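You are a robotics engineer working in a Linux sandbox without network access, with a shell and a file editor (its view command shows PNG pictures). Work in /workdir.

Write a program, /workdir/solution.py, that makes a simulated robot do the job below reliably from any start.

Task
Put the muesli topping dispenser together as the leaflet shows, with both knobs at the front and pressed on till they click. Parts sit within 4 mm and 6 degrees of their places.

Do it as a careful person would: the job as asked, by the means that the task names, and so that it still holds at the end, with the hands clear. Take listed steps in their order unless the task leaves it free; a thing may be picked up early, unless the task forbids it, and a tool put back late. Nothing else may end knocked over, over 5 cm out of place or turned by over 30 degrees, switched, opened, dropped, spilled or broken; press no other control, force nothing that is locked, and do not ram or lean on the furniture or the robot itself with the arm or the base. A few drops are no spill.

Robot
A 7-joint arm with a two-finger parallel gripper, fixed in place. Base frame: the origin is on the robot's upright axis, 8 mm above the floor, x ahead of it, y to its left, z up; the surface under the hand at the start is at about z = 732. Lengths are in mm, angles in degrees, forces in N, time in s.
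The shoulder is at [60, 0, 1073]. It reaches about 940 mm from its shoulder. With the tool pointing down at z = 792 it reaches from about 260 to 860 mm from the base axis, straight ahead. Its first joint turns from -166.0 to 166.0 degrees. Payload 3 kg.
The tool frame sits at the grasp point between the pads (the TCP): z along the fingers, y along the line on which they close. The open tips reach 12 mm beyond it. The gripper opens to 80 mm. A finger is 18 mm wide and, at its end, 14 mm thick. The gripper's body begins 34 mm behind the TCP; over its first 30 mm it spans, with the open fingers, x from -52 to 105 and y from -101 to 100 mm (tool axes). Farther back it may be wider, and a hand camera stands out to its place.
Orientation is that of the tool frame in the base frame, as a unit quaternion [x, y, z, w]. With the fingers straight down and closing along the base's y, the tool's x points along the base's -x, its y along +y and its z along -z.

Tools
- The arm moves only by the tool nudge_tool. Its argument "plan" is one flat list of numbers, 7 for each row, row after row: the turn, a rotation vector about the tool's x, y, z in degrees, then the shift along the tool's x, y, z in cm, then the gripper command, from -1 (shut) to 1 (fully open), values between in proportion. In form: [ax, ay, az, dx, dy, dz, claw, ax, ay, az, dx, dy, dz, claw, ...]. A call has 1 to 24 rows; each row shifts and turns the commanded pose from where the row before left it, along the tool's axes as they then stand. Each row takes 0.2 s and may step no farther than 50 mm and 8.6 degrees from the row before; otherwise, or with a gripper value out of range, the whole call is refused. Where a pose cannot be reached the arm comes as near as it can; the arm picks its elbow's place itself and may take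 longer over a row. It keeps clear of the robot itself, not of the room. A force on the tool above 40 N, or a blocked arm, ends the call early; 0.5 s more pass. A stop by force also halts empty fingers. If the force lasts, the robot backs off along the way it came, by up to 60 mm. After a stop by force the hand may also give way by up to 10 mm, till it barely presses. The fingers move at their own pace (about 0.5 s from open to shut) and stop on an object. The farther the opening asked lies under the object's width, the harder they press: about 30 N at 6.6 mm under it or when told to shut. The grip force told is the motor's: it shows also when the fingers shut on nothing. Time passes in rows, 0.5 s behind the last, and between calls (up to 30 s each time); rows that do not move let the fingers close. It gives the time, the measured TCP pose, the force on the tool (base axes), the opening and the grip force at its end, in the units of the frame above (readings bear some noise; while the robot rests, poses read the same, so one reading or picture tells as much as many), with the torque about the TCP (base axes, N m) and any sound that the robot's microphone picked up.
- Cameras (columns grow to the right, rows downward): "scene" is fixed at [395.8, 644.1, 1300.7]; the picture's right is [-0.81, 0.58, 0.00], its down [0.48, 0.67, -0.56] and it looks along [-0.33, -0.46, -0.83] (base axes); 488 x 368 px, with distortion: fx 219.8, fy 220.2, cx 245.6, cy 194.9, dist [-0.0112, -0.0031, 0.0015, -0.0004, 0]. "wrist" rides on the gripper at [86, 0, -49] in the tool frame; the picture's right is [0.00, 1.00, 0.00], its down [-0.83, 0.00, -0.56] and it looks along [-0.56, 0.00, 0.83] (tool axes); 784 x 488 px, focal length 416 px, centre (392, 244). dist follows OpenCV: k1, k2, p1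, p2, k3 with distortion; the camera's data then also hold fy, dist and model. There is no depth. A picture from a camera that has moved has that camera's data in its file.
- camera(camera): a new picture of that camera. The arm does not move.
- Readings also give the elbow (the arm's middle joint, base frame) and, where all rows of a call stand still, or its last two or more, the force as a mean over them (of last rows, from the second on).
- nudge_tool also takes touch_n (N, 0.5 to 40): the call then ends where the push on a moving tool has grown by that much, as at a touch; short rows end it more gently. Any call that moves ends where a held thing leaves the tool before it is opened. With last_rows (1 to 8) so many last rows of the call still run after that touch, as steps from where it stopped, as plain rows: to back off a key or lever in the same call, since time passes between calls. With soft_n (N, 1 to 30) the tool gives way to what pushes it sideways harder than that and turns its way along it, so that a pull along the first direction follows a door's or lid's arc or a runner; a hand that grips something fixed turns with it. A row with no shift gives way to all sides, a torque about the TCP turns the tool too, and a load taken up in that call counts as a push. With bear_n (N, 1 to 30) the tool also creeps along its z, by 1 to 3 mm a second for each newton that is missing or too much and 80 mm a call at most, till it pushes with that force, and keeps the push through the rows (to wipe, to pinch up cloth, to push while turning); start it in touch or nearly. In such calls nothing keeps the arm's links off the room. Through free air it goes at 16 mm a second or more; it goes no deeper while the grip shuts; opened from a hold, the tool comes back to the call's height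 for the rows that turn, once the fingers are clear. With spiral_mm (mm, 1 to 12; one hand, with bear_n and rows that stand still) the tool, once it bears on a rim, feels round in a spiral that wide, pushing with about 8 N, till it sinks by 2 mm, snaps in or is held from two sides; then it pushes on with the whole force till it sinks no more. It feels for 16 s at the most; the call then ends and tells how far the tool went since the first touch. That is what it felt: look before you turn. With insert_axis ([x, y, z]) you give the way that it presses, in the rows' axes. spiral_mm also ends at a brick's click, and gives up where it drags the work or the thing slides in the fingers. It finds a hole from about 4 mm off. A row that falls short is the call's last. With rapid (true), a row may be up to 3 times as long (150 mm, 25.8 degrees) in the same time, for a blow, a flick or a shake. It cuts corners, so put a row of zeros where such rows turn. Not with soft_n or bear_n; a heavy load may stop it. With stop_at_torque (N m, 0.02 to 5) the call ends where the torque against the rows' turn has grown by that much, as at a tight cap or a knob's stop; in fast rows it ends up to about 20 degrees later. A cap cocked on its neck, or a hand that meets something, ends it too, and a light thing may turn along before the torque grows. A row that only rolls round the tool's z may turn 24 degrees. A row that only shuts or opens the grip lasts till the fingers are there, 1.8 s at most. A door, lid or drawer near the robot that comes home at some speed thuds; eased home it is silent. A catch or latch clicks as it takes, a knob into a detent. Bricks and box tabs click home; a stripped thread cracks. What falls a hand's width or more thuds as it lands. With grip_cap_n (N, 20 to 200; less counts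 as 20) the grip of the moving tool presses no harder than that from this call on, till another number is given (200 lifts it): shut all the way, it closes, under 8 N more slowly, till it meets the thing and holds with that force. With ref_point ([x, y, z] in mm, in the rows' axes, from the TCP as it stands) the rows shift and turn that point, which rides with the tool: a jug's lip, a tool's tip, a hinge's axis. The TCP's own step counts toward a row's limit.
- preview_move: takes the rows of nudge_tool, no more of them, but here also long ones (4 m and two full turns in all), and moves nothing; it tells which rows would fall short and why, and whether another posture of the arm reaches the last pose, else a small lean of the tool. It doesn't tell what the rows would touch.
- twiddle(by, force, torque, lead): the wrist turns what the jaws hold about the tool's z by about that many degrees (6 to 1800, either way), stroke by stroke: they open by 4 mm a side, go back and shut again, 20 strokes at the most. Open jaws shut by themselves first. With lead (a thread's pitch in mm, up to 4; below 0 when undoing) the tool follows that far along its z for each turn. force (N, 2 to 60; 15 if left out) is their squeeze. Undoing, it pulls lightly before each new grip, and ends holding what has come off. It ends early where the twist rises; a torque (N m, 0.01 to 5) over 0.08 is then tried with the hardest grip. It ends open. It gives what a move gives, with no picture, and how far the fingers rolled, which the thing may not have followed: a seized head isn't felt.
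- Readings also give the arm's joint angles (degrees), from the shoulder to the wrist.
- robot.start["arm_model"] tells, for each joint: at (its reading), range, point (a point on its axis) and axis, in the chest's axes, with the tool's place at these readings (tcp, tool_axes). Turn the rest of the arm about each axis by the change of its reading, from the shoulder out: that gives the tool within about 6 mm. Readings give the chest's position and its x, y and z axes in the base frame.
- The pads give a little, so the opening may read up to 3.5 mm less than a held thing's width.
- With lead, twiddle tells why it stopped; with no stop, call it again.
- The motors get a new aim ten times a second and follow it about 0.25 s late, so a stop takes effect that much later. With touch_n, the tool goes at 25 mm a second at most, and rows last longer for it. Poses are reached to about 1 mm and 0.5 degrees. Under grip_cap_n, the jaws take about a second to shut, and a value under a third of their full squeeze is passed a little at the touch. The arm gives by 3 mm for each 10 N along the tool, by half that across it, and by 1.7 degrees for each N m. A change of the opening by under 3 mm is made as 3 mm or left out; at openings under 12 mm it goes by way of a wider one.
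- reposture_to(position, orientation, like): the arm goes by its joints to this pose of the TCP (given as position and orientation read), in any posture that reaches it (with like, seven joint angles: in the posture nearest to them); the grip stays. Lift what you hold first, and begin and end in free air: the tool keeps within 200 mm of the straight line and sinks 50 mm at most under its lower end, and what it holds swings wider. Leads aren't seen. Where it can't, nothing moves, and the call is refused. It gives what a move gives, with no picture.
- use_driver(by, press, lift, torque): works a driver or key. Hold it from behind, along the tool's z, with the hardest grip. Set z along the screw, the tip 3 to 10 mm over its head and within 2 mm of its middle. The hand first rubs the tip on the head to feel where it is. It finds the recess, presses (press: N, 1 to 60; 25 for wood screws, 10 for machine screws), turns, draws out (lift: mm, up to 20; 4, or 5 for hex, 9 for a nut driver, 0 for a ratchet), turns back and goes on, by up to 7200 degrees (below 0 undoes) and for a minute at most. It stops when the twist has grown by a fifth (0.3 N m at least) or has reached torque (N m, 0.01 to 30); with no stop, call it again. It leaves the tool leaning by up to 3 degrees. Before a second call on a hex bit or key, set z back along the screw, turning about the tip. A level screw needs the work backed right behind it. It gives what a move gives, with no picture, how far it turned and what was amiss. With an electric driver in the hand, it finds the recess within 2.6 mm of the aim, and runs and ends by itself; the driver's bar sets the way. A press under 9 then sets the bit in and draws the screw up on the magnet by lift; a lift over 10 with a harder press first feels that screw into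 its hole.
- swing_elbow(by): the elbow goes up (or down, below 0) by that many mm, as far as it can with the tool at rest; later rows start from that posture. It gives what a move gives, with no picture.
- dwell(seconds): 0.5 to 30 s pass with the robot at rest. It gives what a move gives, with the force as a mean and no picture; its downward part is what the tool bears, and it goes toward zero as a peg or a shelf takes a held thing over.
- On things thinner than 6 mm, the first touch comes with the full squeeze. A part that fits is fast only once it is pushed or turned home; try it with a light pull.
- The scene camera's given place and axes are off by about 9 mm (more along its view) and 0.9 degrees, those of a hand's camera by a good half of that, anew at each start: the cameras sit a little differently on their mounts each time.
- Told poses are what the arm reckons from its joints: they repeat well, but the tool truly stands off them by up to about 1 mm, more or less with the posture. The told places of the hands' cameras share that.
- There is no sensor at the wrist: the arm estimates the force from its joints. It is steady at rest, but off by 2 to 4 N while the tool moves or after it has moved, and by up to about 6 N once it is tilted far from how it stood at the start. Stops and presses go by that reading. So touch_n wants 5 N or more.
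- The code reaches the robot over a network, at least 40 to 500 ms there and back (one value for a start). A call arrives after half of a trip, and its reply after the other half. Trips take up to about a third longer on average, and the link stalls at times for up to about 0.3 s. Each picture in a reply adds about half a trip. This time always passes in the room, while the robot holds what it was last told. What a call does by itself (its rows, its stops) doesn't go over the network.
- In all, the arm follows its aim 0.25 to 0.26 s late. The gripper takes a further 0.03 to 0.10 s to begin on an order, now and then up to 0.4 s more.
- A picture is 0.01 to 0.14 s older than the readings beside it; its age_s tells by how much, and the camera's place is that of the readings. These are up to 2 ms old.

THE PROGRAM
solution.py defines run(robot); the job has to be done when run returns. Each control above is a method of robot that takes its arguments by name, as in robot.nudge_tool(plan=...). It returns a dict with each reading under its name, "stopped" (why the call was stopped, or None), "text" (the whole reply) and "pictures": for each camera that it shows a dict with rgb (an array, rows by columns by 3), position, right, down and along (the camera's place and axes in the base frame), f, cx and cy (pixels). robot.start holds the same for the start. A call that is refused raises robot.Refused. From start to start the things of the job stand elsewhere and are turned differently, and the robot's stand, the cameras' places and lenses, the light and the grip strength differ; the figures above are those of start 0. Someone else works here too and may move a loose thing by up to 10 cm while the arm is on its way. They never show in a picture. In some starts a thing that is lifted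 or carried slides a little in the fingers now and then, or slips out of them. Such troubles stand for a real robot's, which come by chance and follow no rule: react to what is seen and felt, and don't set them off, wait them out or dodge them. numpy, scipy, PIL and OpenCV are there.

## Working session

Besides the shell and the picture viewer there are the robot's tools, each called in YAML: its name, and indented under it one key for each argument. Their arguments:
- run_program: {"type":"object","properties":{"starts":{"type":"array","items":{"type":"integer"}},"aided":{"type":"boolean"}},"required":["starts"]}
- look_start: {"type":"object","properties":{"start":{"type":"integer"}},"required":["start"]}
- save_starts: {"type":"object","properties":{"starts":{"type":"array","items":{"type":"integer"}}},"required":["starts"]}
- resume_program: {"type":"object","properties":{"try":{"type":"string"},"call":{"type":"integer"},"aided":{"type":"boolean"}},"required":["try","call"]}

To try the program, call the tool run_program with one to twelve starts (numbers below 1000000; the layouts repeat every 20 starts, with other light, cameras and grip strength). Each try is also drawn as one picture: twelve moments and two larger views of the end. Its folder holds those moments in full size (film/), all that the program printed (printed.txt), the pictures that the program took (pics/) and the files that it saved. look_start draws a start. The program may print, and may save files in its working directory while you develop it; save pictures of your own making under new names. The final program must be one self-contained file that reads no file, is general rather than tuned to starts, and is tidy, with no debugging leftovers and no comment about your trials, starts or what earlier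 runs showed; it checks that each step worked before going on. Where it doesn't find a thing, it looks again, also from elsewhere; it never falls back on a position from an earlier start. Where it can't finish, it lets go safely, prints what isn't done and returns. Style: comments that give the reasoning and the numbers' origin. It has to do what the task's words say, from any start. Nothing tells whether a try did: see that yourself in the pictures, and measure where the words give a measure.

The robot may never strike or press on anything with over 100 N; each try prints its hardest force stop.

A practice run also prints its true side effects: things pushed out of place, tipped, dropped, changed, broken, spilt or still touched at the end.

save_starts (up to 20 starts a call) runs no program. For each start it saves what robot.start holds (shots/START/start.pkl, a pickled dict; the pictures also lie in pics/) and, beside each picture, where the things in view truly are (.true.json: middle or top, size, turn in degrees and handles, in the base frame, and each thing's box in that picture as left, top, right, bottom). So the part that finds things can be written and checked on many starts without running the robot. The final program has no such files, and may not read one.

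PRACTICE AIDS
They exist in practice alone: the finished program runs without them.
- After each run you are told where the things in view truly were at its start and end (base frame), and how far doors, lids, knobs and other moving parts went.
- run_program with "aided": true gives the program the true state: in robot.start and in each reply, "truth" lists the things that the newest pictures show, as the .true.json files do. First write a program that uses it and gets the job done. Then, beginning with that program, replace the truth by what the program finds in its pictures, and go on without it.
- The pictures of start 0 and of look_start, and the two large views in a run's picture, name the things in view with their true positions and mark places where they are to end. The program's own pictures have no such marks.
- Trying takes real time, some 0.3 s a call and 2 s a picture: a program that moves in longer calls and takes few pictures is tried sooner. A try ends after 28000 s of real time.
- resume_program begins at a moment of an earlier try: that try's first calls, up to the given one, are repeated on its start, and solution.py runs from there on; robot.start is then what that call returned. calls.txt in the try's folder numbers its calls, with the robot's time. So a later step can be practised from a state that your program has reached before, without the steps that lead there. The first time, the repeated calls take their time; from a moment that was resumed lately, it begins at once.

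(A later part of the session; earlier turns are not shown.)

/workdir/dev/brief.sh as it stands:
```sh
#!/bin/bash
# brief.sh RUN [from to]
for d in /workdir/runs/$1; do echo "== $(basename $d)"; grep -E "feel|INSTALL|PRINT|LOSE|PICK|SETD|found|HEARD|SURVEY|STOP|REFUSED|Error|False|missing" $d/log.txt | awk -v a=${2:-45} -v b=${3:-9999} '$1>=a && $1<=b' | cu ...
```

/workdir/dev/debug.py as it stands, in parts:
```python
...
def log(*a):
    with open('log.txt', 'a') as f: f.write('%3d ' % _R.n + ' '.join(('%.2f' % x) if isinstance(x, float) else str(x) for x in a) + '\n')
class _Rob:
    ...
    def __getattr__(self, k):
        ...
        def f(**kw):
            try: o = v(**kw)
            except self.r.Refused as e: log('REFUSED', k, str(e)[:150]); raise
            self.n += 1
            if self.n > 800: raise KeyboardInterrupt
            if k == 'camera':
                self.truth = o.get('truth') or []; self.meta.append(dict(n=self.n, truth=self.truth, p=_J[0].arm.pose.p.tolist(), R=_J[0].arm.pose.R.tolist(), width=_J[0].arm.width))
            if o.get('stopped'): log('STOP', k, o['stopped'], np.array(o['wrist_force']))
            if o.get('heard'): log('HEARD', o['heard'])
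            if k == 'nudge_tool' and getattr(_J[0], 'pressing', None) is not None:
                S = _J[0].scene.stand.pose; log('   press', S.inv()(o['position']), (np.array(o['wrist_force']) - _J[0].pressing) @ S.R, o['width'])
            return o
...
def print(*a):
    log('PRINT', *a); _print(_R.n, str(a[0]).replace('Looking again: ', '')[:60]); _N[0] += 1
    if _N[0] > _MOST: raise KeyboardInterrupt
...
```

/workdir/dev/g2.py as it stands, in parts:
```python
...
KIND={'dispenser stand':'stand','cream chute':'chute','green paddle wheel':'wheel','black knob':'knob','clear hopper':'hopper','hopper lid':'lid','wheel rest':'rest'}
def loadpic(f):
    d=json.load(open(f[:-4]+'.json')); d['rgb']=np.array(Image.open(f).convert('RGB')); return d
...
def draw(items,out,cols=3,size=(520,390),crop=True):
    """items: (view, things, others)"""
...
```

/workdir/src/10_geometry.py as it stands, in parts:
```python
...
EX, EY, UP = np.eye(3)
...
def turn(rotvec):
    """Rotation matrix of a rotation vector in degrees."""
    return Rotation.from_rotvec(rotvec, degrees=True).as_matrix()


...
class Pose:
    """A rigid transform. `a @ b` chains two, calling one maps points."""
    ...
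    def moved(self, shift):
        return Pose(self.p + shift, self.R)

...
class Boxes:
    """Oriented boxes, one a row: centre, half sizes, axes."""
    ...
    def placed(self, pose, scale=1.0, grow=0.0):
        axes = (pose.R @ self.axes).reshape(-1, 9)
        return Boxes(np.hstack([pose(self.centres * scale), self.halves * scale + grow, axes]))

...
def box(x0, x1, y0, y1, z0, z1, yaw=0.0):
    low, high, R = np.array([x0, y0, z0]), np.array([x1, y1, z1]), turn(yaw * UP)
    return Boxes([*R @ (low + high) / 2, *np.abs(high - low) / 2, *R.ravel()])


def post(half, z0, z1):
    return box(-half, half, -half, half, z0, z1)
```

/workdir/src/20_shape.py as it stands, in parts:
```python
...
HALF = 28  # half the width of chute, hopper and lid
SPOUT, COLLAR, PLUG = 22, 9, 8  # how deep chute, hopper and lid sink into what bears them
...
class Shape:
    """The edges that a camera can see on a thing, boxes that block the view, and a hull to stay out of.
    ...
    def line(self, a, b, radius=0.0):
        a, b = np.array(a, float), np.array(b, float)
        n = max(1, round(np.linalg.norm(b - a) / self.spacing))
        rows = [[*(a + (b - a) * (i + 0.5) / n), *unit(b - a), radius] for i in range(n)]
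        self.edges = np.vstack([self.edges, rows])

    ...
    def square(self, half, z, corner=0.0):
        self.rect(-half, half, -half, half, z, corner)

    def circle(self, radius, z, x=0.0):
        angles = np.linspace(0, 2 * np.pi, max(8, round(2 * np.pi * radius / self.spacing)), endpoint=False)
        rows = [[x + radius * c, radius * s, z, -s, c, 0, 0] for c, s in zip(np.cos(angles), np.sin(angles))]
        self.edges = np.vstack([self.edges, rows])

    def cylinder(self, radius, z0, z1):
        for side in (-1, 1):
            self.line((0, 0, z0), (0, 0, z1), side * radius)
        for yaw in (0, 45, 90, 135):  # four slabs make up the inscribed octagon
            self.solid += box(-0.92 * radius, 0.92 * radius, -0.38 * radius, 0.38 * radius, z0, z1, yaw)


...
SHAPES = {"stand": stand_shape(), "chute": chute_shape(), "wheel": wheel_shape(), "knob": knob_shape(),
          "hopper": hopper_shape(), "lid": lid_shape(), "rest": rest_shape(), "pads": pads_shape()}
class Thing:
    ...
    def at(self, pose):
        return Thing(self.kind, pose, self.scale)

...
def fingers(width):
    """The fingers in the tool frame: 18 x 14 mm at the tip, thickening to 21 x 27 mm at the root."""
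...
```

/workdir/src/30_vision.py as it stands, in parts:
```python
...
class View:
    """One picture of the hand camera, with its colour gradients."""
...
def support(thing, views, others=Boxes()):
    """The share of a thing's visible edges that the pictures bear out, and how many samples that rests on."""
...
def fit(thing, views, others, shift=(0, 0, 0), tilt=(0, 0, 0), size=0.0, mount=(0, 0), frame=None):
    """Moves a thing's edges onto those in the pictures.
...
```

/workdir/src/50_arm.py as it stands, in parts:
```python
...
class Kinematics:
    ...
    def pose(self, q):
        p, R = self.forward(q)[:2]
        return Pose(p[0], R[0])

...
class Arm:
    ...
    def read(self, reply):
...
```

```bash
cd /workdir && dev/brief.sh '029*' | cut -c1-400 | head -120; ls runs/029_start33; sed -n 128,138p runs/029_start33/calls.txt | cut -c1-400
```

```text
== 029_start10
 [-0.65] I53 [-0.33] | 68 chute 1.7 [-0.06] I79 [-0.15] | 95 wheel 0.0 [0.36] I106 [-0.18] | 126 wheel 0.0 [0.03] I143 [0.04] | 163 knob 0.0 [-0.74] I180 [0.23] snap | 213 knob 0.0 [-0.10] I230 touch [1.99] snap | 262 hopper 0.0 [-0.16] I279 [0.14] | 293 hopper 0.0 [-0.82] I304
310 PRINT Looking again: something is not where it was.
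311 SURVEY [49.7  4.8 87.9]
323   missing {} bare 243 I323 [0.21] | 337 lid 1.3 [1.45] I350
357 PRINT Looking again: something is not where it was.
358 SURVEY [ 49.7   4.8 168.1]
370   missing {} bare 243 I370 [1.26]
384 PRINT Looking again: something is not where it was.
385 SURVEY [49.7  4.8 87.9]
398   missing {} bare 243 | 398 lid 0.7 [0.94] I411 touch [6.08] touch [5.68] touch [5.53] touch [5.54] touch [4.95]
447 PRINT Looking again: the lid doesn't go in.
448 SURVEY [ 49.7   1.9 242.3]
464   missing {} bare 243 I464 touch [5.06] touch [5.49] touch [5.32] touch [5.64] touch [5.41]
498 PRINT Looking again: the lid doesn't go in.
499 SURVEY [ 43.1   6.3 241.8]
513   missing {} bare 243
513 SETDOWN [2.06]
527 SURVEY [-331.5  -97.2   17.1]
540   found loose lid@[-328.9 -102.5   20.3] t0 y39 0.77/255 err [ 0.5 -1.6  1.6]
540   missing {} bare 243 | 540 lid 0.0 [0.39] I551 [1.37]
577 PRINT The dispenser is assembled and both knobs have clicked.
== 029_start33
 [0.97] I55 [-0.05] | 71 chute 1.3 [0.53] I84 [0.33] | 98 wheel 0.0 [0.09] I111 [-0.69] | 132 wheel 0.0
134 PRINT Looking again: a pose is out of reach. | 135 wheel 0.0
136 PRINT Looking again: a pose is out of reach. | 137 wheel 0.0
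138 PRINT Looking again: a pose is out of reach. | 139 wheel 0.0
140 PRINT Looking again: a pose is out of reach. | 141 wheel 0.0
142 PRINT Looking again: a pose is out of reach. | 143 wheel 0.0
144 PRINT Looking again: a pose is out of reach. | 145 wheel 0.0
146 PRINT Looking again: a pose is out of reach.
== 029_start4
 [-0.01] I55 [-0.25] | 70 hopper 0.0 [0.75]
 81 SETDOWN touch [3.92]
 92 SURVEY [-374.  -125.5   60. ]
107   found loose hopper@[-374.6 -124.7   60.4] t0 y87 0.75/474 err [-0.3 -0.1  1.3]
107   missing {} bare 363 | 107 chute 0.0 [0.65] I118 [-0.53] | 132 wheel 0.0 [0.23] I143 [-0.83] | 164 wheel 0.0 [-0.41] I181 [0.07] | 201 knob 0.0 [-0.13] I218 [1.76] snap | 251 knob 0.0 [-0.28] I268
281 PRINT Looking again: something is not where it was.
282 SURVEY [-51.    4.9  90.2]
300   missing {} bare 363 I300 [1.37] snap | 332 hopper 0.0 [0.79] I349 [0.15] | 364 hopper 0.0 [-0.66] I377 [0.56] | 393 lid 1.3
394 PRINT Looking again: a pose is out of reach. | 395 lid 1.3 [0.41] I408 [0.62] | 424 lid 0.0 [-0.19] I435 [0.84]
458 PRINT The dispenser is assembled and both knobs have clicked.
== 029_start8
 [-0.25] I53 [0.01] | 67 chute 0.7 [-0.90] I78 [-0.30] | 92 wheel 0.0 [0.62] I103 [0.13] | 125 wheel 0.0 [-0.15] I143 [0.42] | 164 knob 0.0 [-0.32] I182 [0.88] snap | 217 knob 0.0 [-0.19] I237 [1.25] snap | 268 hopper 0.0 [1.09] I285 [0.15] | 299 hopper 0.0
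300 PRINT Looking again: a pose is out of reach. | 301 hopper 0.0 [0.91] I312
313 PRINT Looking again: a pose is out of reach. I314
315 PRINT Looking again: a pose is out of reach. I316
317 PRINT Looking again: a pose is out of reach. I318
319 PRINT Looking again: a pose is out of reach. I320
321 PRINT Looking again: a pose is out of reach. I322
323 PRINT Looking again: a pose is out of reach.
calls.txt
film
film.png
log.txt
meta.json
pics
printed.txt
solution.py
128 206.6 s nudge_tool
129 207.7 s nudge_tool
130 209.8 s nudge_tool
131 211.1 s dwell
132 211.3 s camera
133 212.9 s swing_elbow
134 213.8 s nudge_tool
135 215.5 s dwell
136 216.5 s nudge_tool
137 218.2 s dwell
138 219.2 s nudge_tool
```

```bash
cd /workdir && grep -rh "out of reach" runs/02[0-8]*/*.txt | grep -v "a pose is\|viewpoint" | cut -c1-500 | sort | uniq | head -12; sed -n '/^12[0-9] /,$p' runs/029_start33/log.txt | cut -c1-200 | head -30; sed -n '/^29[0-9] /,$p' runs/029_start8/log.txt | cut -c1-200 | head -40
```

```text
{'stopped': None, 'text': "t: 33.7\nposition: [442.5, -37.5, 831.8]\norientation: [0.706, -0.031, 0.706, 0.031]\nwrist_force: [-1.8, -0.7, 0.2]\nft_torque: [-0.12, -0.23, 0.01]\nwidth: 20.4\ngripper_force: 0.1\njoint angles: [-95.3, 59.4, 42.8, 165.0, 131.6, 79.6, -48.3]\nelbow: [88.1, -307.1, 1181.9]\nout of reach, approached as far as the arm can: row 2 (row 2: the arm would meet the robot's body; short by 8.0 mm and 0.0 degrees)\njoints allow a turn about the tool's z of: [190.0, -190.0]\nche
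121     held wheel [-0.6  0.2 -0.1] [-0.  -1.4 -2.6] 0.81/94 w 6.70 err [ 0.2  0.  -0.3]
121     follow True chute@[49.5  5.7 87.6] t0 y-95 0.84/110 moved 0.9 err [-0.2 -0.3 -0.2]
121     follow True chute@[-49.8   5.7  87.5] t0 y-95 0.83/134 moved 1.1 err [-0.6 -0.3 -0.4]
125     held wheel [-0.7  0.2 -0.7] [ 0.2 -3.4 -5.6] 0.80/93 w 7.00 err [-0.6 -0.1 -0. ]
125     follow True chute@[49.6  5.7 87.6] t0 y-95 0.84/131 moved 1.0 err [-0.2 -0.3 -0.3]
127   feel short -0.69 [-0.4  0.  -0.7] F [0.3 1.1 2.3]
127   level [-73.   71.4  43.2 159.  140.7  96.2 -51.6] margin 15 alpha 33 clr -7
132     follow True stand@[518.9   7.8 770.2] t0 y-95 0.86/93 moved 0.5 err [-0.1 -0.2  0.2]
132     follow True chute@[50.1  5.4 87.3] t0 y-95 0.76/152 moved 1.0 err [ 0.1 -0.6 -0.6]
132     follow True chute@[-49.5   5.5  87.3] t0 y-95 0.83/142 moved 0.7 err [-0.5 -0.3 -0.5]
132     green True wheel@[-49.6  -2.1  95. ] t90 y-95 0.88 err [ 0.9 -0.6  0.1]
132 PICK wheel@[327.1 -26.5  47.3] t0 y25 cost 0.0 [ 0.   0.  72.2] tilt 0 wy -27
134 PRINT Looking again: a pose is out of reach.
135 PICK wheel@[327.1 -26.5  47.3] t0 y25 cost 0.0 [ 0.   0.  72.2] tilt 0 wy -27
136 PRINT Looking again: a pose is out of reach.
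137 PICK wheel@[327.1 -26.5  47.3] t0 y25 cost 0.0 [ 0.   0.  72.2] tilt 0 wy -27
138 PRINT Looking again: a pose is out of reach.
139 PICK wheel@[327.1 -26.5  47.3] t0 y25 cost 0.0 [ 0.   0.  72.2] tilt 0 wy -27
140 PRINT Looking again: a pose is out of reach.
141 PICK wheel@[327.1 -26.5  47.3] t0 y25 cost 0.0 [ 0.   0.  72.2] tilt 0 wy -27
142 PRINT Looking again: a pose is out of reach.
143 PICK wheel@[327.1 -26.5  47.3] t0 y25 cost 0.0 [ 0.   0.  72.2] tilt 0 wy -27
144 PRINT Looking again: a pose is out of reach.
145 PICK wheel@[327.1 -26.5  47.3] t0 y25 cost 0.0 [ 0.   0.  72.2] tilt 0 wy -27
146 PRINT Looking again: a pose is out of reach.
292     held hopper [-0.2 -0.2  0.8] [-0.2 -0.  -0.1] 0.79/91 w 58.10 err [-0.  -0.3 -0.5]
292     follow True rest@[274.6 -14.2  11.5] t0 y130 0.94/50 moved 1.8 err [ 0.  -0.3 -1.6]
292     follow True stand@[540.8 451.3 786.5] t0 y-55 0.88/103 moved 0.6 err [-0.2  0.3 -0.5]
292     follow True chute@[54.7  4.8 95.6] t0 y-55 0.81/69 moved 0.8 err [-0.9  0.2 -0.5]
292     follow True chute@[-54.3   5.7  95.7] t0 y-55 0.81/153 moved 0.5 err [-0.6  0.  -0.4]
292     green True wheel@[-54.2  -2.6 104. ] t90 y-55 1.00 err [-0.4  1.2 -0. ]
292     green True wheel@[ 54.9  -3.5 103.9] t90 y-55 0.91 err [ 0.4  1.2 -0.2]
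292     follow True knob@[-53.9 -42.  103.4] t90 y-55 0.65/100 moved 1.2 err [-0.5  1.3 -0.7]
292     follow True knob@[ 54.8 -43.8 103.6] t90 y-55 0.65/101 moved 1.8 err [-0.6  0.3 -0.5]
294   feel short 0.15 [0.1 0.2 0.2] F [-0.4  0.2 -0.5]
299     follow True stand@[540.9 451.2 786.5] t0 y-55 0.89/93 moved 0.5 err [-0.1  0.2 -0.5]
299     follow True chute@[54.3  5.3 95.6] t0 y-55 0.74/55 moved 0.2 err [ 0.3  0.7 -0.5]
299     follow True chute@[-54.3   5.7  95.7] t0 y-55 0.83/156 moved 0.6 err [-0.6  0.  -0.4]
299     green True wheel@[-54.3  -2.6 104. ] t90 y-55 1.00 err [-0.4  1.2 -0.1]
299     follow True knob@[-53.9 -42.  103.3] t90 y-55 0.65/94 moved 1.3 err [-0.4  1.3 -0.8]
299     follow True knob@[ 54.9 -43.5 103.3] t90 y-55 0.69/100 moved 2.2 err [-0.3  0.3 -0.8]
299     follow True hopper@[ 54.    4.9 182.9] t0 y-55 0.76/134 moved 0.5 err [-0.2 -0.2 -0.2]
299 PICK hopper@[-361.8    1.7   62.9] t0 y38 cost 0.0 [  0.    0.  106.1] tilt 0 wy -32
300 PRINT Looking again: a pose is out of reach.
301 PICK hopper@[-361.8    1.7   62.9] t0 y38 cost 0.0 [  0.    0.  106.1] tilt 0 wy -32
306     follow True hopper@[-361.6    1.2   63. ] t0 y38 0.86/134 moved 0.5 err [-0.3  0.3 -0.1]
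309     follow True hopper@[-361.7    0.9   63.3] t0 y38 0.83/134 moved 0.4 err [-0.6  0.2  0.2]
310   feel short 0.91 [-0.2 -0.9  0.9] F [0.2 0.5 1.8]
311   forearm 126 planned 125 [-2.   0.2  4.2 -0.3 -4.2  0.2  1.3]
312 INSTALL ('hopper', -1)
313 PRINT Looking again: a pose is out of reach.
314 INSTALL ('hopper', -1)
315 PRINT Looking again: a pose is out of reach.
316 INSTALL ('hopper', -1)
317 PRINT Looking again: a pose is out of reach.
318 INSTALL ('hopper', -1)
319 PRINT Looking again: a pose is out of reach.
320 INSTALL ('hopper', -1)
321 PRINT Looking again: a pose is out of reach.
322 INSTALL ('hopper', -1)
323 PRINT Looking again: a pose is out of reach.
```

```bash
cd /workdir && cat > solution.py <<'E'
def run(robot):
    for l in robot.start["text"].split("\n"):
        if l.startswith(("position","orientation","joint a","out of")) or "reach" in l: print(l[:600])
E
python3 - <<'E'
import re
p='/workdir/dev/debug.py'; s=open(p).read()
s=s.replace("""            if o.get('heard')""","""            for l in o.get('text', '').split('\\n'):
                if 'out of reach' in l: log('STOP REACH', l[45:300], np.array(o['joint angles']), np.array(o['position']))
            if o.get('heard')""")
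open(p,'w').write(s)
E
```

```text
(no output)
```

resume_program:
  try: "029_start33"
  call: 134

```text
start 33: the program ran to its end; ended at 214 s after 0 calls; force stops 0; side effects: none; picture: runs/030_start33/film.png
truly, at the start (base frame, mm): cream chute middle [481.0, 351.0, 771.0], turned 14.0 degrees; green paddle wheel middle [473.0, -217.0, 781.0], turned -94.0 degrees; clear hopper middle [555.0, 308.0, 791.0], turned -16.0 degrees; hopper lid middle [570.0, -224.0, 751.0], turned -94.0 degrees; cream chute middle [481.0, 244.0, 771.0], turned 32.0 degrees; green paddle wheel middle [466.0, -315.0, 781.0], turned -94.0 degrees; clear hopper middle [571.0, 235.0, 791.0], turned -102.0 degrees; hopper lid middle [562.0, -322.0, 751.0], turned -94.0 degrees; black knob middle [376.0, -210.0, 748.0], turned 86.0 degrees; black knob middle [369.0, -307.0, 748.0], turned 86.0 degrees; chute tray middle [522.0, 300.0, 739.0], turned -102.0 degrees
truly, at the end (base frame, mm): cream chute middle [529.0, 57.0, 821.0], turned 85.0 degrees; green paddle wheel middle [520.0, 58.0, 828.0], turned 85.0 degrees; clear hopper middle [555.0, 308.0, 791.0], turned -16.0 degrees; hopper lid middle [570.0, -224.0, 751.0], turned -94.0 degrees; cream chute middle [520.0, -42.0, 821.0], turned -95.0 degrees; green paddle wheel middle [466.0, -315.0, 781.0], turned -94.0 degrees; clear hopper middle [571.0, 235.0, 791.0], turned -102.0 degrees; hopper lid middle [562.0, -322.0, 751.0], turned -94.0 degrees; black knob middle [376.0, -210.0, 748.0], turned 86.0 degrees; black knob middle [369.0, -307.0, 748.0], turned 86.0 degrees; dispenser stand middle [519.0, 8.0, 770.0], turned -95.0 degrees; chute tray middle [522.0, 300.0, 739.0], turned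 -102.0 degrees; wheel rest middle [469.0, -266.0, 745.0], turned -94.0 degrees; wheel tray middle [469.0, -266.0, 739.0], turned -94.0 degrees; topping dispenser leaflet middle [878.0, -53.0, 858.0], turned -99.0 degrees
position: [441.1, 47.8, 835.2]
orientation: [0.686, -0.062, 0.725, -0.001]
joint angles: [-63.6, 57.7, 37.3, 167.2, 145.9, 107.5, -41.4]
out of reach, approached as far as the arm can: row 1 (row 1: the arm would meet the robot's body; short by 4.0 mm and 0.0 degrees)
```

resume_program:
  try: "029_start8"
  call: 313

```text
start 8: the program ran to its end; ended at 464 s after 0 calls; force stops 0; side effects: md hopper0 is still touched; picture: runs/031_start8/film.png
truly, at the start (base frame, mm): cream chute middle [296.0, 667.0, 788.0], turned -72.0 degrees; green paddle wheel middle [653.0, 259.0, 798.0], turned -50.0 degrees; clear hopper middle [335.0, 748.0, 809.0], turned -142.0 degrees; hopper lid middle [721.0, 317.0, 766.0], turned -50.0 degrees; cream chute middle [360.0, 600.0, 788.0], turned -57.0 degrees; green paddle wheel middle [722.0, 177.0, 798.0], turned -50.0 degrees; clear hopper middle [409.0, 672.0, 809.0], turned -110.0 degrees; hopper lid middle [790.0, 235.0, 766.0], turned -50.0 degrees; black knob middle [585.0, 201.0, 762.0], turned 130.0 degrees; black knob middle [654.0, 119.0, 762.0], turned 130.0 degrees; dispenser stand middle [541.0, 450.0, 787.0], turned -55.0 degrees; wheel rest middle [687.0, 218.0, 759.0], turned -50.0 degrees
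truly, at the end (base frame, mm): cream chute middle [515.0, 499.0, 842.0], turned -55.0 degrees; clear hopper middle [334.0, 747.0, 954.0], turned -142.0 degrees; black knob middle [476.0, 470.0, 850.0], turned -55.0 degrees; chute tray middle [375.0, 680.0, 752.0], turned -57.0 degrees; dispenser stand middle [541.0, 451.0, 787.0], turned -55.0 degrees
position: [333.2, 745.8, 1001.0]
orientation: [-0.322, 0.947, 0.0, 0.001]
joint angles: [68.8, 62.1, 3.5, 31.2, -3.2, 86.7, 33.0]
out of reach, approached as far as the arm can: row 5 (row 5: the arm is stretched; short by 8.0 mm and 0.0 degrees)
```

```bash
cd /workdir && awk '$1>=304 && $1<=323' runs/029_start10/log.txt | grep -v "True\|green" | cut -c1-140; echo; awk '$1>=398 && $1<=470' runs/029_start10/log.txt | grep "held\|hopper@\[ *[45]\|feel\|PICK\|stand" | cut -c1-140; echo;  awk '$1>=268 && $1<=282' runs/029_start4/log.txt | grep  "chute" | cut -c1-140; cat dev/show.py
```

```text
304 INSTALL ('hopper', -1)
310     held hopper [ 0.3 -0.1 -1. ] [ 0.1 -0.1 -0.1] 0.91/93 w 53.50 err [ 0.8 -1.1  0.3]
310 PRINT Looking again: something is not where it was.
311 SURVEY [49.7  4.8 87.9]
315     held hopper [ 0.3 -0.1 -1. ] [ 0.2 -0.1 -0.1] 0.88/93 w 53.50 err [ 0.2 -1.5 -0.2]
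319     held hopper [ 0.3 -0.1 -1. ] [ 0.  -0.1 -0.1] 0.86/93 w 53.50 err [-0.1 -1.2 -0. ]
323     held hopper [ 0.3 -0.1 -1.1] [ 0.1 -0.1 -0.1] 0.85/93 w 53.50 err [ 0.6 -0.6 -0.6]
323   missing {} bare 243
323 INSTALL ('hopper', -1)

398     follow True stand@[577.5 367.  774.7] t0 y-47 0.87/487 moved 1.5 err [-0.5 -1.  -0.3]
398     follow True hopper@[ 49.    6.1 167.9] t0 y-47 0.82/472 moved 0.5 err [ 0.4 -0.6 -0.6]
398 PICK lid@[287.9  77.6  17.8] t0 y38 cost 0.7 [ 0.   0.  24.8] tilt 10 wy 53
409   feel short 0.94 [-0.3 -0.   0.9] F [-0.7  0.6  2.3]
417     held lid [-3.5 -0.2  2.5] [-0.  -1.6  0.6] 0.76/57 w 16.20 err [ 1.9  3.4 -1.6]
417     follow True hopper@[ 49.3   7.9 168.2] t0 y-47 0.90/137 moved 3.2 err [ 0.7 -0.8 -0.3]
420     held lid [-3.6 -0.2  2.6] [-0.1 -1.7  0.5] 0.73/57 w 16.20 err [ 1.4  3.7 -1.8]
420     follow True stand@[577.6 366.8 774.5] t0 y-47 0.88/122 moved 1.4 err [-0.4 -1.2 -0.5]
420     follow True hopper@[ 49.1   6.1 168.2] t0 y-47 0.80/142 moved 0.6 err [ 0.6 -0.9 -0.6]
422   feel short 6.08 [1.  0.2 6.1] F [ 0.7  0.2 -0.4]
426     held lid [-3.7 -0.3  2.6] [-0.1 -1.8  0.4] 0.73/57 w 16.20 err [ 2.   4.1 -2. ]
426     follow True stand@[577.6 366.9 774.7] t0 y-47 0.90/119 moved 1.5 err [-0.4 -1.1 -0.3]
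426     follow True hopper@[ 49.3   5.9 168.1] t0 y-47 0.82/144 moved 0.6 err [ 0.6 -1.  -0.4]
428   feel short 5.68 [0.7 0.4 5.7] F [-0.8 -0.9  1.4]
432     held lid [-3.7 -0.3  2.7] [-0.1 -1.7  0.5] 0.78/57 w 16.20 err [ 1.6  3.9 -2.1]
432     follow True stand@[577.8 366.6 774.7] t0 y-47 0.89/121 moved 1.5 err [-0.2 -1.4 -0.3]
432     follow True hopper@[ 49.    6.  168.3] t0 y-47 0.83/143 moved 0.5 err [ 0.7 -2.  -0.3]
434   feel short 5.53 [0.6 0.3 5.5] F [ 1.3 -0.5  0.6]
438     held lid [-3.8 -0.3  2.8] [-0.1 -1.6  0.5] 0.76/57 w 16.20 err [ 2.3  4.4 -2.6]
438     follow True stand@[577.9 366.7 774.7] t0 y-47 0.90/121 moved 1.6 err [-0.1 -1.3 -0.3]
438     follow True hopper@[ 48.9   6.1 168.1] t0 y-47 0.83/144 moved 0.8 err [-0.2 -1.8 -0.5]
440   feel short 5.54 [1.  0.3 5.5] F [ 2.2 -0.5  2. ]
444     held lid [-4.2 -0.4  3.1] [ 0.2 -0.9 -0.2] 0.77/57 w 16.20 err [ 2.   3.6 -3. ]
444     follow True stand@[577.8 366.7 774.6] t0 y-47 0.89/121 moved 1.6 err [-0.2 -1.3 -0.4]
444     follow True hopper@[ 49.2   6.1 168.3] t0 y-47 0.85/144 moved 0.6 err [-0.  -2.  -0.4]
446   feel short 4.95 [ 1.5 -0.1  5. ] F [-0.8 -0.4  1.7]
452     held lid [-4.3 -0.3  3.2] [ 0.5 -1.2 -0.3] 0.76/57 w 16.20 err [ 2.6  3.8 -4. ]
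458     held lid [-4.3 -0.4  3.2] [ 0.6 -1.1 -0.4] 0.69/57 w 16.20 err [ 5.2 -1.  -3.8]
464     held lid [-4.2 -0.4  3.1] [ 0.7 -1.6  0.3] 0.71/57 w 16.20 err [ 4.1  0.7 -4.6]
464     follow True stand@[577.7 366.8 774.2] t0 y-47 0.82/458 moved 1.6 err [-0.3 -1.2 -0.8]
464     follow True hopper@[ 49.    5.1 168.3] t0 y-47 0.64/65 moved 0.2 err [-1.1 -2.4 -0.8]
468     held lid [-4.3 -0.6  3.1] [ 0.7 -1.  -0.2] 0.79/56 w 16.20 err [ 5.4 -3.8 -2.4]
468     follow True hopper@[ 48.9   8.  168.4] t0 y-47 0.87/154 moved 1.0 err [-0.5 -1.5 -0.2]

278     follow True chute@[50.9  5.8 89.9] t0 y-43 0.82/159 moved 0.9 err [-0.6 -0.5 -0.2]
278     follow True chute@[-51.3   6.1  89.7] t0 y-43 0.78/141 moved 1.3 err [-0.6  0.  -0.4]
281     follow True chute@[50.7  5.9 89.7] t0 y-43 0.78/137 moved 1.2 err [-0.7 -0.5 -0.3]
281     follow True chute@[-51.5   7.7  89.4] t0 y-43 0.77/112 moved 3.0 err [-0.7 -0.1 -0.6]
exec(open('/workdir/dev/g2.py').read())
# show.py run n[:kind] ...
A=[a.split(':') for a in sys.argv[2:]]; L=logged(sys.argv[1],[int(a[0]) for a in A]); items=[]
for a in A:
    v,th,m=L[int(a[0])]
    if len(a)>1:
        c=th[-1] if a[1]=='held' else min([t for t in th if t.kind==a[1]],key=lambda t:np.linalg.norm(t.middle-v.tool((0,0,60))))
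        items.append((v,[c],sum([t.solid for t in th if t is not c],Boxes())))
    else: items.append((v,[],Boxes()))
draw(items,'/tmp/a.png',min(3,len(items)),(520,340))
```

```bash
cd /workdir && cat dev/g2.py | head -60; grep -h "held lid" runs/02[1-9]*/log.txt | awk '{print}' | cut -c1-110 | awk 'NR%3==0' | head -60
```

```text
import sys,json,glob,time
from PIL import Image
for f in ('10_geometry','20_shape','30_vision'): exec(compile(open(f'/workdir/src/{f}.py').read(),f'/workdir/src/{f}.py','exec'))
np.set_printoptions(suppress=True,precision=2,linewidth=200)
RUNS=[21,23,26,30,33,34,35,4]
KIND={'dispenser stand':'stand','cream chute':'chute','green paddle wheel':'wheel','black knob':'knob','clear hopper':'hopper','hopper lid':'lid','wheel rest':'rest'}
def loadpic(f):
    d=json.load(open(f[:-4]+'.json')); d['rgb']=np.array(Image.open(f).convert('RGB')); return d
def mkview(f,width=80,err=Pose()):
    p=loadpic(f); told=Pose(p['position'],Rotation.from_matrix(np.array([p['right'],p['down'],p['along']]).T).as_matrix())
    v=View(p,told@TOLD_MOUNT.inv(),TOLD_MOUNT@err,fingers(width)); v.rgb=p['rgb']; v.file=f; return v
def loadrun(n,cal=True):
    d=json.load(open(f'/workdir/dev/calb{n}.json')); err=Pose([d['c0'],d['c1'],d['c2']],turn([d['c3'],d['c4'],d['c5']])) if cal else Pose()
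    m=json.load(open(f'/workdir/runs/015_start{n}/meta.json')); fs=sorted(glob.glob(f'/workdir/runs/015_start{n}/pics/*_wrist.png'))
    m=[dict(tag='start',width=80,truth=m[0]['truth'])]+m; out=[]
    for f,x in zip(fs,m):
        v=mkview(f,x['width'],err); v.tag=x['tag']; v.truth=x['truth']; out.append(v)
    return out,Thing('stand',Pose((d['x'],d['y'],d['z']+.5)).rolled(d['yaw']),d['s']),err
def draw(items,out,cols=3,size=(520,390),crop=True):
    """items: (view, things, others)"""
    M=Image.new('RGB',(size[0]*cols,size[1]*((len(items)+cols-1)//cols)))
    for i,(v,things,others) in enumerate(items):
        U=[np.zeros((0,2))];W=[np.zeros(0)]
        for t in things:
            w=v.visible(t,sum([o.solid for o in things if o is not t],others))
            if w.any():
                uv,_,off,st=v.edges_near(t,w,4); U.append(uv); W.append((st*np.exp(-.5*(off/1.3)**2)).max(1))
        uv=np.vstack(U); w=np.concatenate(W)
        lo,hi=(uv.min(0)-25,uv.max(0)+25) if crop and len(uv) else (np.zeros(2),v.size); k=min(np.array(size)/(hi-lo)); c=(lo+hi)/2
        T=np.array([[k,0,size[0]/2-k*c[0]],[0,k,size[1]/2-k*c[1]]]); im=cv2.warpAffine((255*(v.rgb/255.)**.7).astype(np.uint8),T,size,flags=cv2.INTER_CUBIC)
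        for p,ww in zip(uv@T[:,:2].T+T[:,2],w): cv2.circle(im,tuple(np.round(p).astype(int).tolist()),1,(0,90,255) if ww>.4 else (255,0,0),-1)
        M.paste(Image.fromarray(im),(i%cols*size[0],i//cols*size[1]))
    M.save(out)
def logged(run,ns=None):
    """views of a harness run by call number: {n: (view, things, meta)}"""
    run=glob.glob(f'/workdir/runs/{run}')[0]; m=json.load(open(run+'/meta.json')); fs=sorted(glob.glob(run+'/pics/*_wrist.png'),key=lambda f:int(f.split('/')[-1].split('_')[0]))[1:]; out={}
    assert len(fs)>=len(m),(len(fs),len(m))
    for f,x in zip(fs,m):
        if 'mount' in x and (ns is None or x['n'] in ns):
            p=loadpic(f); v=View(p,Pose(x['p'],x['R']),Pose(*x['mount']),fingers(x['width'])); v.rgb=p['rgb']; v.file=f
            out[x['n']]=(v,[Thing(k,Pose(p,R),s) for k,p,R,s in x.get('things',[])],x)
    return out
392     held lid [-1.1 -0.8 -0.1] [-0.1  0.4 -0.3] 0.70/47 w 16.20 err [ 0.6 -1.5  1. ]
366     held lid [-0.  -0.  -0.5] [-0.2 -0.2  0.1] 0.91/49 w 15.70 err [ 0.2 -0.9  1.5]
291     held lid [-0.4  0.5  0.2] [-0.   0.3  0.6] 0.67/41 w 16.10 err [ 0.7 -0.   0.1]
350     held lid [ 1.7  0.  -0.2] [-0.5  0.3  0.7] 0.88/45 w 17.90 err [-0.2 -0.2  1.4]
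350     held lid [ 0.9  0.  -0.4] [-0.   0.1 -0.1] 0.91/44 w 17.90 err [-0.7 -0.5  1.4]
378     held lid [-0.9 -0.5  0.4] [-0.  -0.5  0.1] 0.73/56 w 17.60 err [-0.5 -0.6  0.9]
399     held lid [0.2 1.  0.4] [-0.1 -0.2  0.4] 0.80/52 w 16.50 err [ 0.4  1.9 -0. ]
375     held lid [-0.1  0.6  4.5] [0.2 1.4 2.2] 0.75/59 w 17.80 err [ 0.  -0.1  0.2]
373     held lid [ 1.3 -0.1 -0.1] [ 0.  -0.2 -0. ] 0.90/51 w 15.70 err [-0.5 -1.3  0.9]
402     held lid [ 0.8 -0.4  0.7] [0.3 0.2 0.5] 0.84/56 w 15.70 err [-1.4 -1.2  0.4]
421     held lid [1.1 0.6 0.5] [ 0.  -0.3  1.7] 0.72/59 w 16.60 err [0.2 1.1 0.5]
449     held lid [-0.3 -0.3 -0. ] [0.1 0.4 0.2] 0.84/42 w 16.60 err [-1.  -0.5  1. ]
366     held lid [ 2.  -0.5  0.7] [ 1.3  1.2 -1.1] 0.73/66 w 16.20 err [ 0.4 -1.  -0.5]
377     held lid [ 2.  -0.5  0.6] [ 1.7  1.7 -0.6] 0.80/67 w 16.20 err [-0.4 -1.4 -0.6]
426     held lid [-3.7 -0.3  2.6] [-0.1 -1.8  0.4] 0.73/57 w 16.20 err [ 2.   4.1 -2. ]
444     held lid [-4.2 -0.4  3.1] [ 0.2 -0.9 -0.2] 0.77/57 w 16.20 err [ 2.   3.6 -3. ]
464     held lid [-4.2 -0.4  3.1] [ 0.7 -1.6  0.3] 0.71/57 w 16.20 err [ 4.1  0.7 -4.6]
477     held lid [-4.5 -0.6  3.3] [ 0.7 -0.6 -0.4] 0.72/56 w 16.20 err [ 5.9 -3.5 -2.9]
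495     held lid [-4.4 -0.5  3.2] [ 0.7 -0.7 -0.6] 0.78/57 w 16.20 err [ 6.  -3.2 -2.6]
513     held lid [-4.4 -0.6  3.3] [ 1.1 -1.1  0.4] 0.69/56 w 16.20 err [ 4.   0.7 -5. ]
558     held lid [0.8 0.4 0.5] [-0.2 -0.1 -0.4] 0.82/58 w 16.20 err [ 1.9 -2.   1. ]
417     held lid [ 0.  -0.1  0.4] [-0.1 -0.3 -0.6] 0.93/35 w 16.80 err [ 0.4 -0.5  1. ]
```

```bash
cd /workdir && python3 dev/show.py 029_start10 417:held 420:held 357:held
```

```text
(no output)
```

View /tmp/a.png

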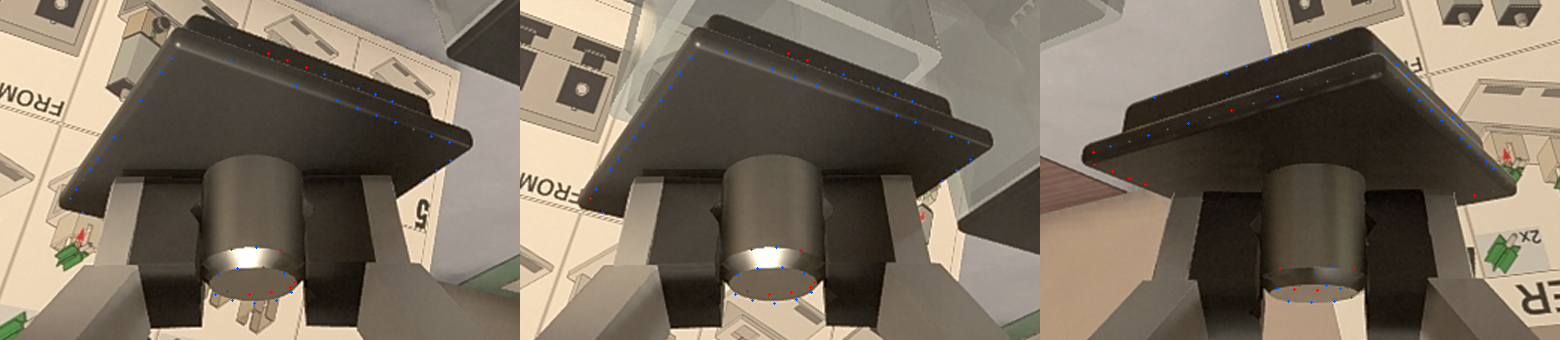

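```bash
cd /workdir && cat > dev/t_lid.py <<'E'
exec(open('/workdir/dev/g2.py').read())
import pickle,os
def cases(kind):
    f=f'/tmp/held_{kind}.pkl'
    if not os.path.exists(f):
        out=[]
        for run in sorted(glob.glob('/workdir/runs/0[1-9]*')):
            if not os.path.exists(run+'/log.txt') or not os.path.exists(run+'/meta.json'): continue
            m=json.load(open(run+'/meta.json')); fs=sorted(glob.glob(run+'/pics/*_wrist.png'),key=lambda f:int(f.split('/')[-1].split('_')[0]))[1:]
            k=0
            for fn,x in zip(fs,m):
                if x.get('held') and x['things'][-1][0]==kind:
                    k+=1
                    tr=[t for t in x['truth'] if KIND.get(t['name'])==kind]
                    if k<=2 and tr: out.append((run[14:],x['n'],fn,x,min(tr,key=lambda t:np.linalg.norm(np.array(t['centre'])-x['p']))))
                else: k=0
        pickle.dump(out,open(f,'wb'))
    return pickle.load(open(f,'rb'))
def view_of(c):
    x=c[3]; p=loadpic(c[2]); v=View(p,Pose(x['p'],x['R']),Pose(*x['mount']),fingers(x['width'])); v.rgb=p['rgb']
    k,p,R,s=x['things'][-1]; return v,Thing(k,Pose(p,R),s)
if __name__=='__main__' and len(sys.argv)==1:
    C=cases('lid'); print(len(C),C[0][4]); print([(c[0],c[1]) for c in C][::2])
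E
python3 dev/t_lid.py
```

```text
54 {'name': 'hopper lid', 'centre': [396.0, 603.0, 1030.0], 'size': [55.0, 55.0, 29.0], 'yaw': -40.0, 'tilt': 0, 'foot_top_z': [1015.0, 1045.0]}
[('020_start2', 342), ('020_start2', 371), ('020_start34', 411), ('020_start34', 440), ('021_start10', 367), ('021_start10', 392), ('021_start3', 363), ('021_start3', 412), ('021_start33', 291), ('021_start8', 347), ('021_start8', 378), ('023_start8', 350), ('023_start8', 375), ('027_start0', 372), ('027_start0', 399), ('027_start1', 372), ('027_start1', 419), ('027_start3', 373), ('027_start3', 399), ('027_start5', 181), ('027_start5', 421), ('027_start5', 446), ('029_start10', 357), ('029_start10', 417), ('029_start10', 558), ('029_start4', 414), ('029_start4', 439)]
```

```bash
cd /workdir && cat > /tmp/l1.py <<'E'
import sys; sys.argv=['x','y']
exec(open('/workdir/dev/t_lid.py').read())
C=cases('lid'); V=[view_of(c) for c in C]
def lid(mode,r=1.5,zc=9.5,half=28,plug=22.5,rb=9.1,zb=27.7,rt=7.1):
    shape = Shape(30, 90, post(HALF, PLUG, 11) + post(24.5, 0, PLUG) + post(9, 11, 30), spacing=4)
    if mode==0:
        shape.square(27.9, 10.3, corner=2); shape.solid += post(27.9, PLUG, 10.3)
    else:
        for yaw,side in itertools.product(range(0,360,90),(-1,1)):
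            R=turn(yaw*UP); shape.line(R@(half-r,-26,zc),R@(half-r,26,zc),side*r)
        shape.solid += post(half-r, zc-r-1, zc+r+1)
    shape.square(plug, 0, corner=3)
    shape.solid += post(plug, 0, PLUG)
    shape.cylinder(rb, 11, zb); shape.circle(rb, zb); shape.circle(rt, 30)
    return shape
def test(name,sh,show=False):
    SHAPES['lid']=sh; E=[];S=[];T=[]; rng=np.random.default_rng(0)
    for c,(v,t) in zip(C,V):
        t=Thing('lid',t.pose,t.scale); t.pose=t.pose.moved(np.array(c[4]['centre'])-t.middle)
        for k in range(2):
            p=t.at(t.pose.moved(v.tool.R@(rng.normal(0,1,3)*(1.5,0.1,1.5))))
            s=fit(p,[v],Boxes(),(3,0.5,3),(0.3,5,2),frame=v.tool)[0]
            E.append((s.middle-t.middle)@v.tool.R); S.append(support(s,[v])[0]); T.append((v,[s],Boxes()))
    E=np.array(E); d=np.linalg.norm(E,axis=1)
    print(name,'mean',E.mean(0),'sd',E.std(0),'>2.5: %d max %.1f'%((d>2.5).sum(),d.max()),'supp %.3f min %.2f'%(np.mean(S),min(S)),flush=True)
    if show: draw([T[i] for i in np.argsort(-d)[:6:2]],'/tmp/a.png',3,(520,340))
if __name__=='__main__':
    test('old',lid(0))
    for r,zc in ((1.5,9.5),(2,10),(1.2,9.5),(1.5,10)):
        for half in (28,28.4): test((r,zc,half),lid(1,r,zc,half))
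E
OMP_NUM_THREADS=1 python3 /tmp/l1.py
```

```text
old mean [ 0.34 -0.09 -0.34] sd [1.65 0.37 1.67] >2.5: 23 max 9.6 supp 0.792 min 0.50
(1.5, 9.5, 28) mean [ 0.29 -0.19 -0.21] sd [1.23 0.41 1.36] >2.5: 10 max 9.6 supp 0.824 min 0.46
(1.5, 9.5, 28.4) mean [-0.64 -0.15  0.42] sd [1.36 0.45 1.37] >2.5: 15 max 9.6 supp 0.816 min 0.49
(2, 10, 28) mean [ 0.31 -0.16  0.07] sd [1.15 0.39 1.31] >2.5: 8 max 9.6 supp 0.819 min 0.49
(2, 10, 28.4) mean [-0.72 -0.14  0.68] sd [1.33 0.4  1.27] >2.5: 15 max 8.9 supp 0.801 min 0.46
(1.2, 9.5, 28) mean [ 0.4  -0.2  -0.25] sd [1.25 0.41 1.39] >2.5: 8 max 9.4 supp 0.826 min 0.53
(1.2, 9.5, 28.4) mean [-0.54 -0.2   0.35] sd [1.22 0.44 1.08] >2.5: 14 max 6.2 supp 0.823 min 0.49
(1.5, 10, 28) mean [ 0.26 -0.17  0.03] sd [1.37 0.41 1.33] >2.5: 11 max 9.6 supp 0.822 min 0.48
(1.5, 10, 28.4) mean [-0.67 -0.17  0.59] sd [1.4  0.38 1.14] >2.5: 16 max 6.8 supp 0.807 min 0.45
```

```bash
cd /workdir && cat > /tmp/l2.py <<'E'
__name__='x'
exec(open('/tmp/l1.py').read())
SHAPES['lid']=lid(1,1.6,9.7,28.1); rng=np.random.default_rng(0); R=[]
for c,(v,t) in zip(C,V):
    t=Thing('lid',t.pose,t.scale); t.pose=t.pose.moved(np.array(c[4]['centre'])-t.middle)
    p=t.at(t.pose.moved(v.tool.R@(rng.normal(0,1,3)*(1.5,0.1,1.5))))
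    s=fit(p,[v],Boxes(),(3,0.5,3),(0.3,5,2),frame=v.tool)[0]; e=(s.middle-t.middle)@v.tool.R
    R.append((np.linalg.norm(e),c[0],c[1],e,support(s,[v]),c[4]['tilt'],(v,[s],Boxes())))
R.sort(key=lambda r:-r[0])
for r in R[:9]: print(r[1:6])
draw([r[6] for r in R[:6]],'/tmp/a.png',3,(520,320))
E
OMP_NUM_THREADS=1 python3 /tmp/l2.py
```

```text
('029_start10', 561, array([-5.  ,  0.05,  2.99]), (0.7360001276433803, 57), 0)
('021_start3', 412, array([ 4.42, -0.68,  2.06]), (0.41940949803739364, 54), 0)
('021_start3', 469, array([-0.65,  0.37,  4.52]), (0.5685463715546915, 42), 0)
('029_start10', 558, array([ 0.9 ,  0.22, -3.77]), (0.7112963398782597, 58), 0)
('021_start33', 323, array([-3.08,  0.13,  1.36]), (0.6959435975914801, 57), 0)
('020_start2', 374, array([-1.88,  0.25,  0.2 ]), (0.7640646667432258, 56), 0)
('029_start10', 417, array([ 1.69, -0.33, -0.58]), (0.8391665086530207, 55), 0)
('020_start34', 411, array([ 1.32, -0.33, -1.1 ]), (0.892187112352564, 43), 0)
('029_start10', 420, array([ 1.64,  0.15, -0.52]), (0.8556219748794812, 56), 2)
```

View /tmp/a.png

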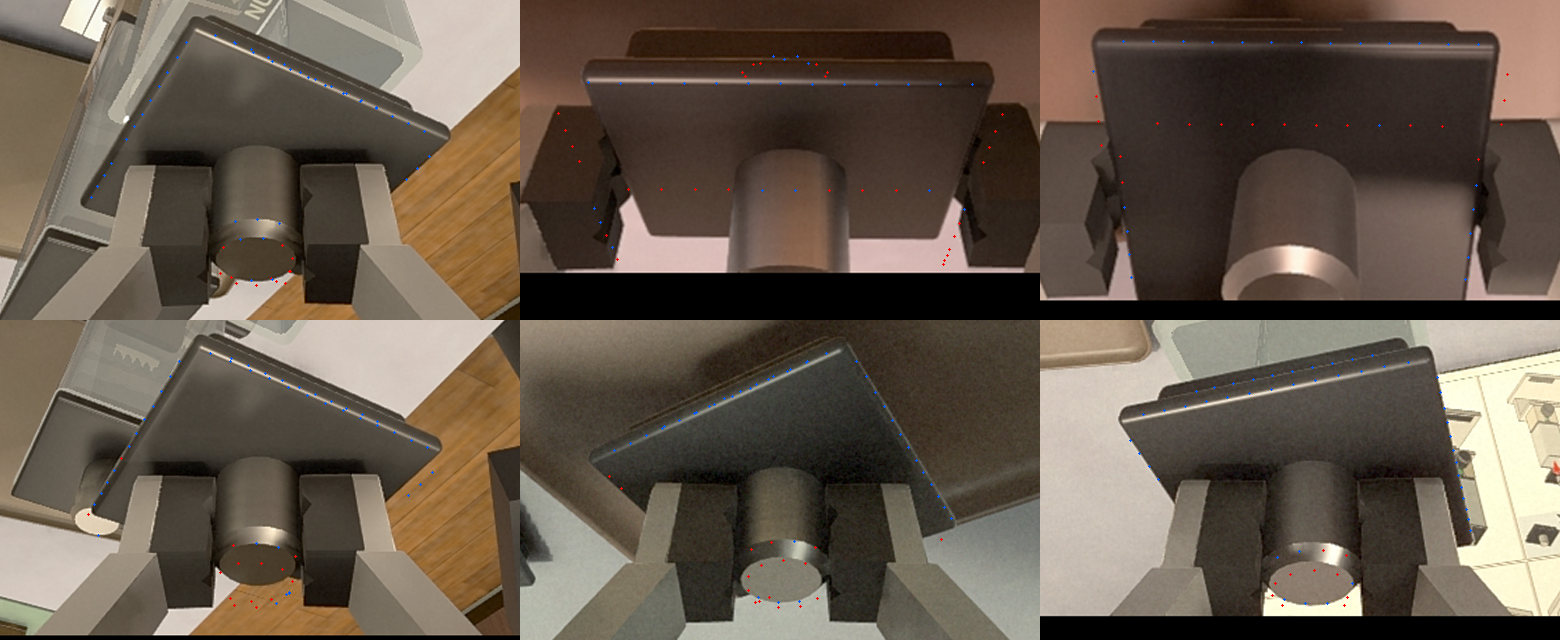

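```bash
cd /workdir && cat > /tmp/l3.py <<'E'
__name__='x'
exec(open('/tmp/l1.py').read())
keep=[i for i,c in enumerate(C) if c[3]['width']<30]; C=[C[i] for i in keep]; V=[V[i] for i in keep]
def lid2(r=1.5,zc=9.6,half=28.1,plug=22.5,rb=9.1,zb=27.7,rt=7.1,sp=2.5,base=11,zt=30):
    shape = Shape(30, 90, Boxes(), spacing=4)
    for yaw,side in itertools.product(range(0,360,90),(-1,1)):
        R=turn(yaw*UP); shape.line(R@(half-r,-26,zc),R@(half-r,26,zc),side*r)
    shape.solid += post(half-r, 8, 11.2)+post(half-r+0.2,7,12).placed(Pose()) if 0 else post(half-r,8,11.2)
    for yaw in range(0,360,90): shape.solid += box(20,half-r,-26,26,7,12.2,yaw)
    shape.square(plug, 0, corner=3); shape.solid += post(plug, 0, PLUG)
    shape.spacing=sp
    shape.cylinder(rb, 11, zb); shape.circle(rb, zb); shape.circle(rt, zt)
    if base: shape.circle(rb,base)
    return shape
def held_fit(p,v,mode):
    o=Boxes(); roll=1
    if mode==0:
        steady = fit(p, [v], o, (0.4, 0.4, 0.4), (0.3, 0.6, roll), frame=v.tool)[0]
        slid = fit(p, [v], o, (3, 0.3, 3), (0.3, 5, 2 * roll), frame=v.tool)[0]
        return slid if support(slid,[v])[0]>support(steady,[v])[0]+.07 else steady
    F=[fit(p,[v],o,(w,0.4,w),(0.3,1.6*w,roll),frame=v.tool)[0] for w in (0.4,1,2,3)]
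    F=[fit(f,[v],o,(.4,0.2,.4),(0.3,.6,roll),frame=v.tool)[0] if mode==2 and i else f for i,f in enumerate(F)]
    return max(F,key=lambda f:support(f,[v])[0]-0.015*np.linalg.norm(f.middle-p.middle))
def test2(name,sh,mode):
    SHAPES['lid']=sh; E=[];S=[]; rng=np.random.default_rng(0)
    for c,(v,t) in zip(C,V):
        t=Thing('lid',t.pose,t.scale); t.pose=t.pose.moved(np.array(c[4]['centre'])-t.middle)
        for w in (1,1,2.5):
            s=held_fit(t.at(t.pose.moved(v.tool.R@(rng.normal(0,1,3)*(w,0.1,w)))),v,mode)
            E.append((s.middle-t.middle)@v.tool.R); S.append(support(s,[v])[0])
    E=np.array(E); d=np.linalg.norm(E,axis=1)
    print(name,mode,'mean',E.mean(0),'sd',E.std(0),'>2.5: %d/%d max %.1f'%((d>2.5).sum(),len(d),d.max()),'supp %.3f min %.2f'%(np.mean(S),min(S)),flush=True)
if 1:
  test2('old',lid(0),0); test2('old',lid(0),1); test2('new',lid2(),0); test2('new',lid2(),1); test2('new',lid2(),2); test2('new4',lid2(sp=4),1)
  test2('zb28',lid2(zb=28,rt=7.3,rb=9),1); test2('plug23',lid2(plug=23),1); test2('base',lid2(base=11.6),1)
E
time OMP_NUM_THREADS=1 python3 /tmp/l3.py
```

```text
old 0 mean [ 0.16 -0.08 -0.37] sd [1.64 0.39 0.98] >2.5: 31/156 max 6.2 supp 0.789 min 0.62
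old 1 mean [ 0.37 -0.07 -0.6 ] sd [1.63 0.39 0.96] >2.5: 28/156 max 5.7 supp 0.811 min 0.65
new 0 mean [-0.01 -0.16 -0.11] sd [1.3  0.38 0.88] >2.5: 11/156 max 6.6 supp 0.778 min 0.54
new 1 mean [ 0.12 -0.16 -0.18] sd [1.21 0.43 0.74] >2.5: 8/156 max 6.4 supp 0.798 min 0.64
new 2 mean [ 0.13 -0.16 -0.19] sd [1.23 0.44 0.75] >2.5: 8/156 max 6.6 supp 0.798 min 0.64
new4 1 mean [ 0.21 -0.18 -0.23] sd [1.15 0.41 0.72] >2.5: 7/156 max 6.4 supp 0.819 min 0.68
zb28 1 mean [ 0.23 -0.17 -0.23] sd [0.98 0.42 0.61] >2.5: 3/156 max 6.6 supp 0.792 min 0.59
plug23 1 mean [ 0.05 -0.19 -0.25] sd [1.09 0.4  0.74] >2.5: 6/156 max 5.9 supp 0.797 min 0.61
base 1 mean [ 0.29 -0.19 -0.21] sd [0.87 0.44 0.53] >2.5: 2/156 max 5.7 supp 0.820 min 0.62
real	0m48.924s
user	0m48.521s
sys	0m0.388s
```

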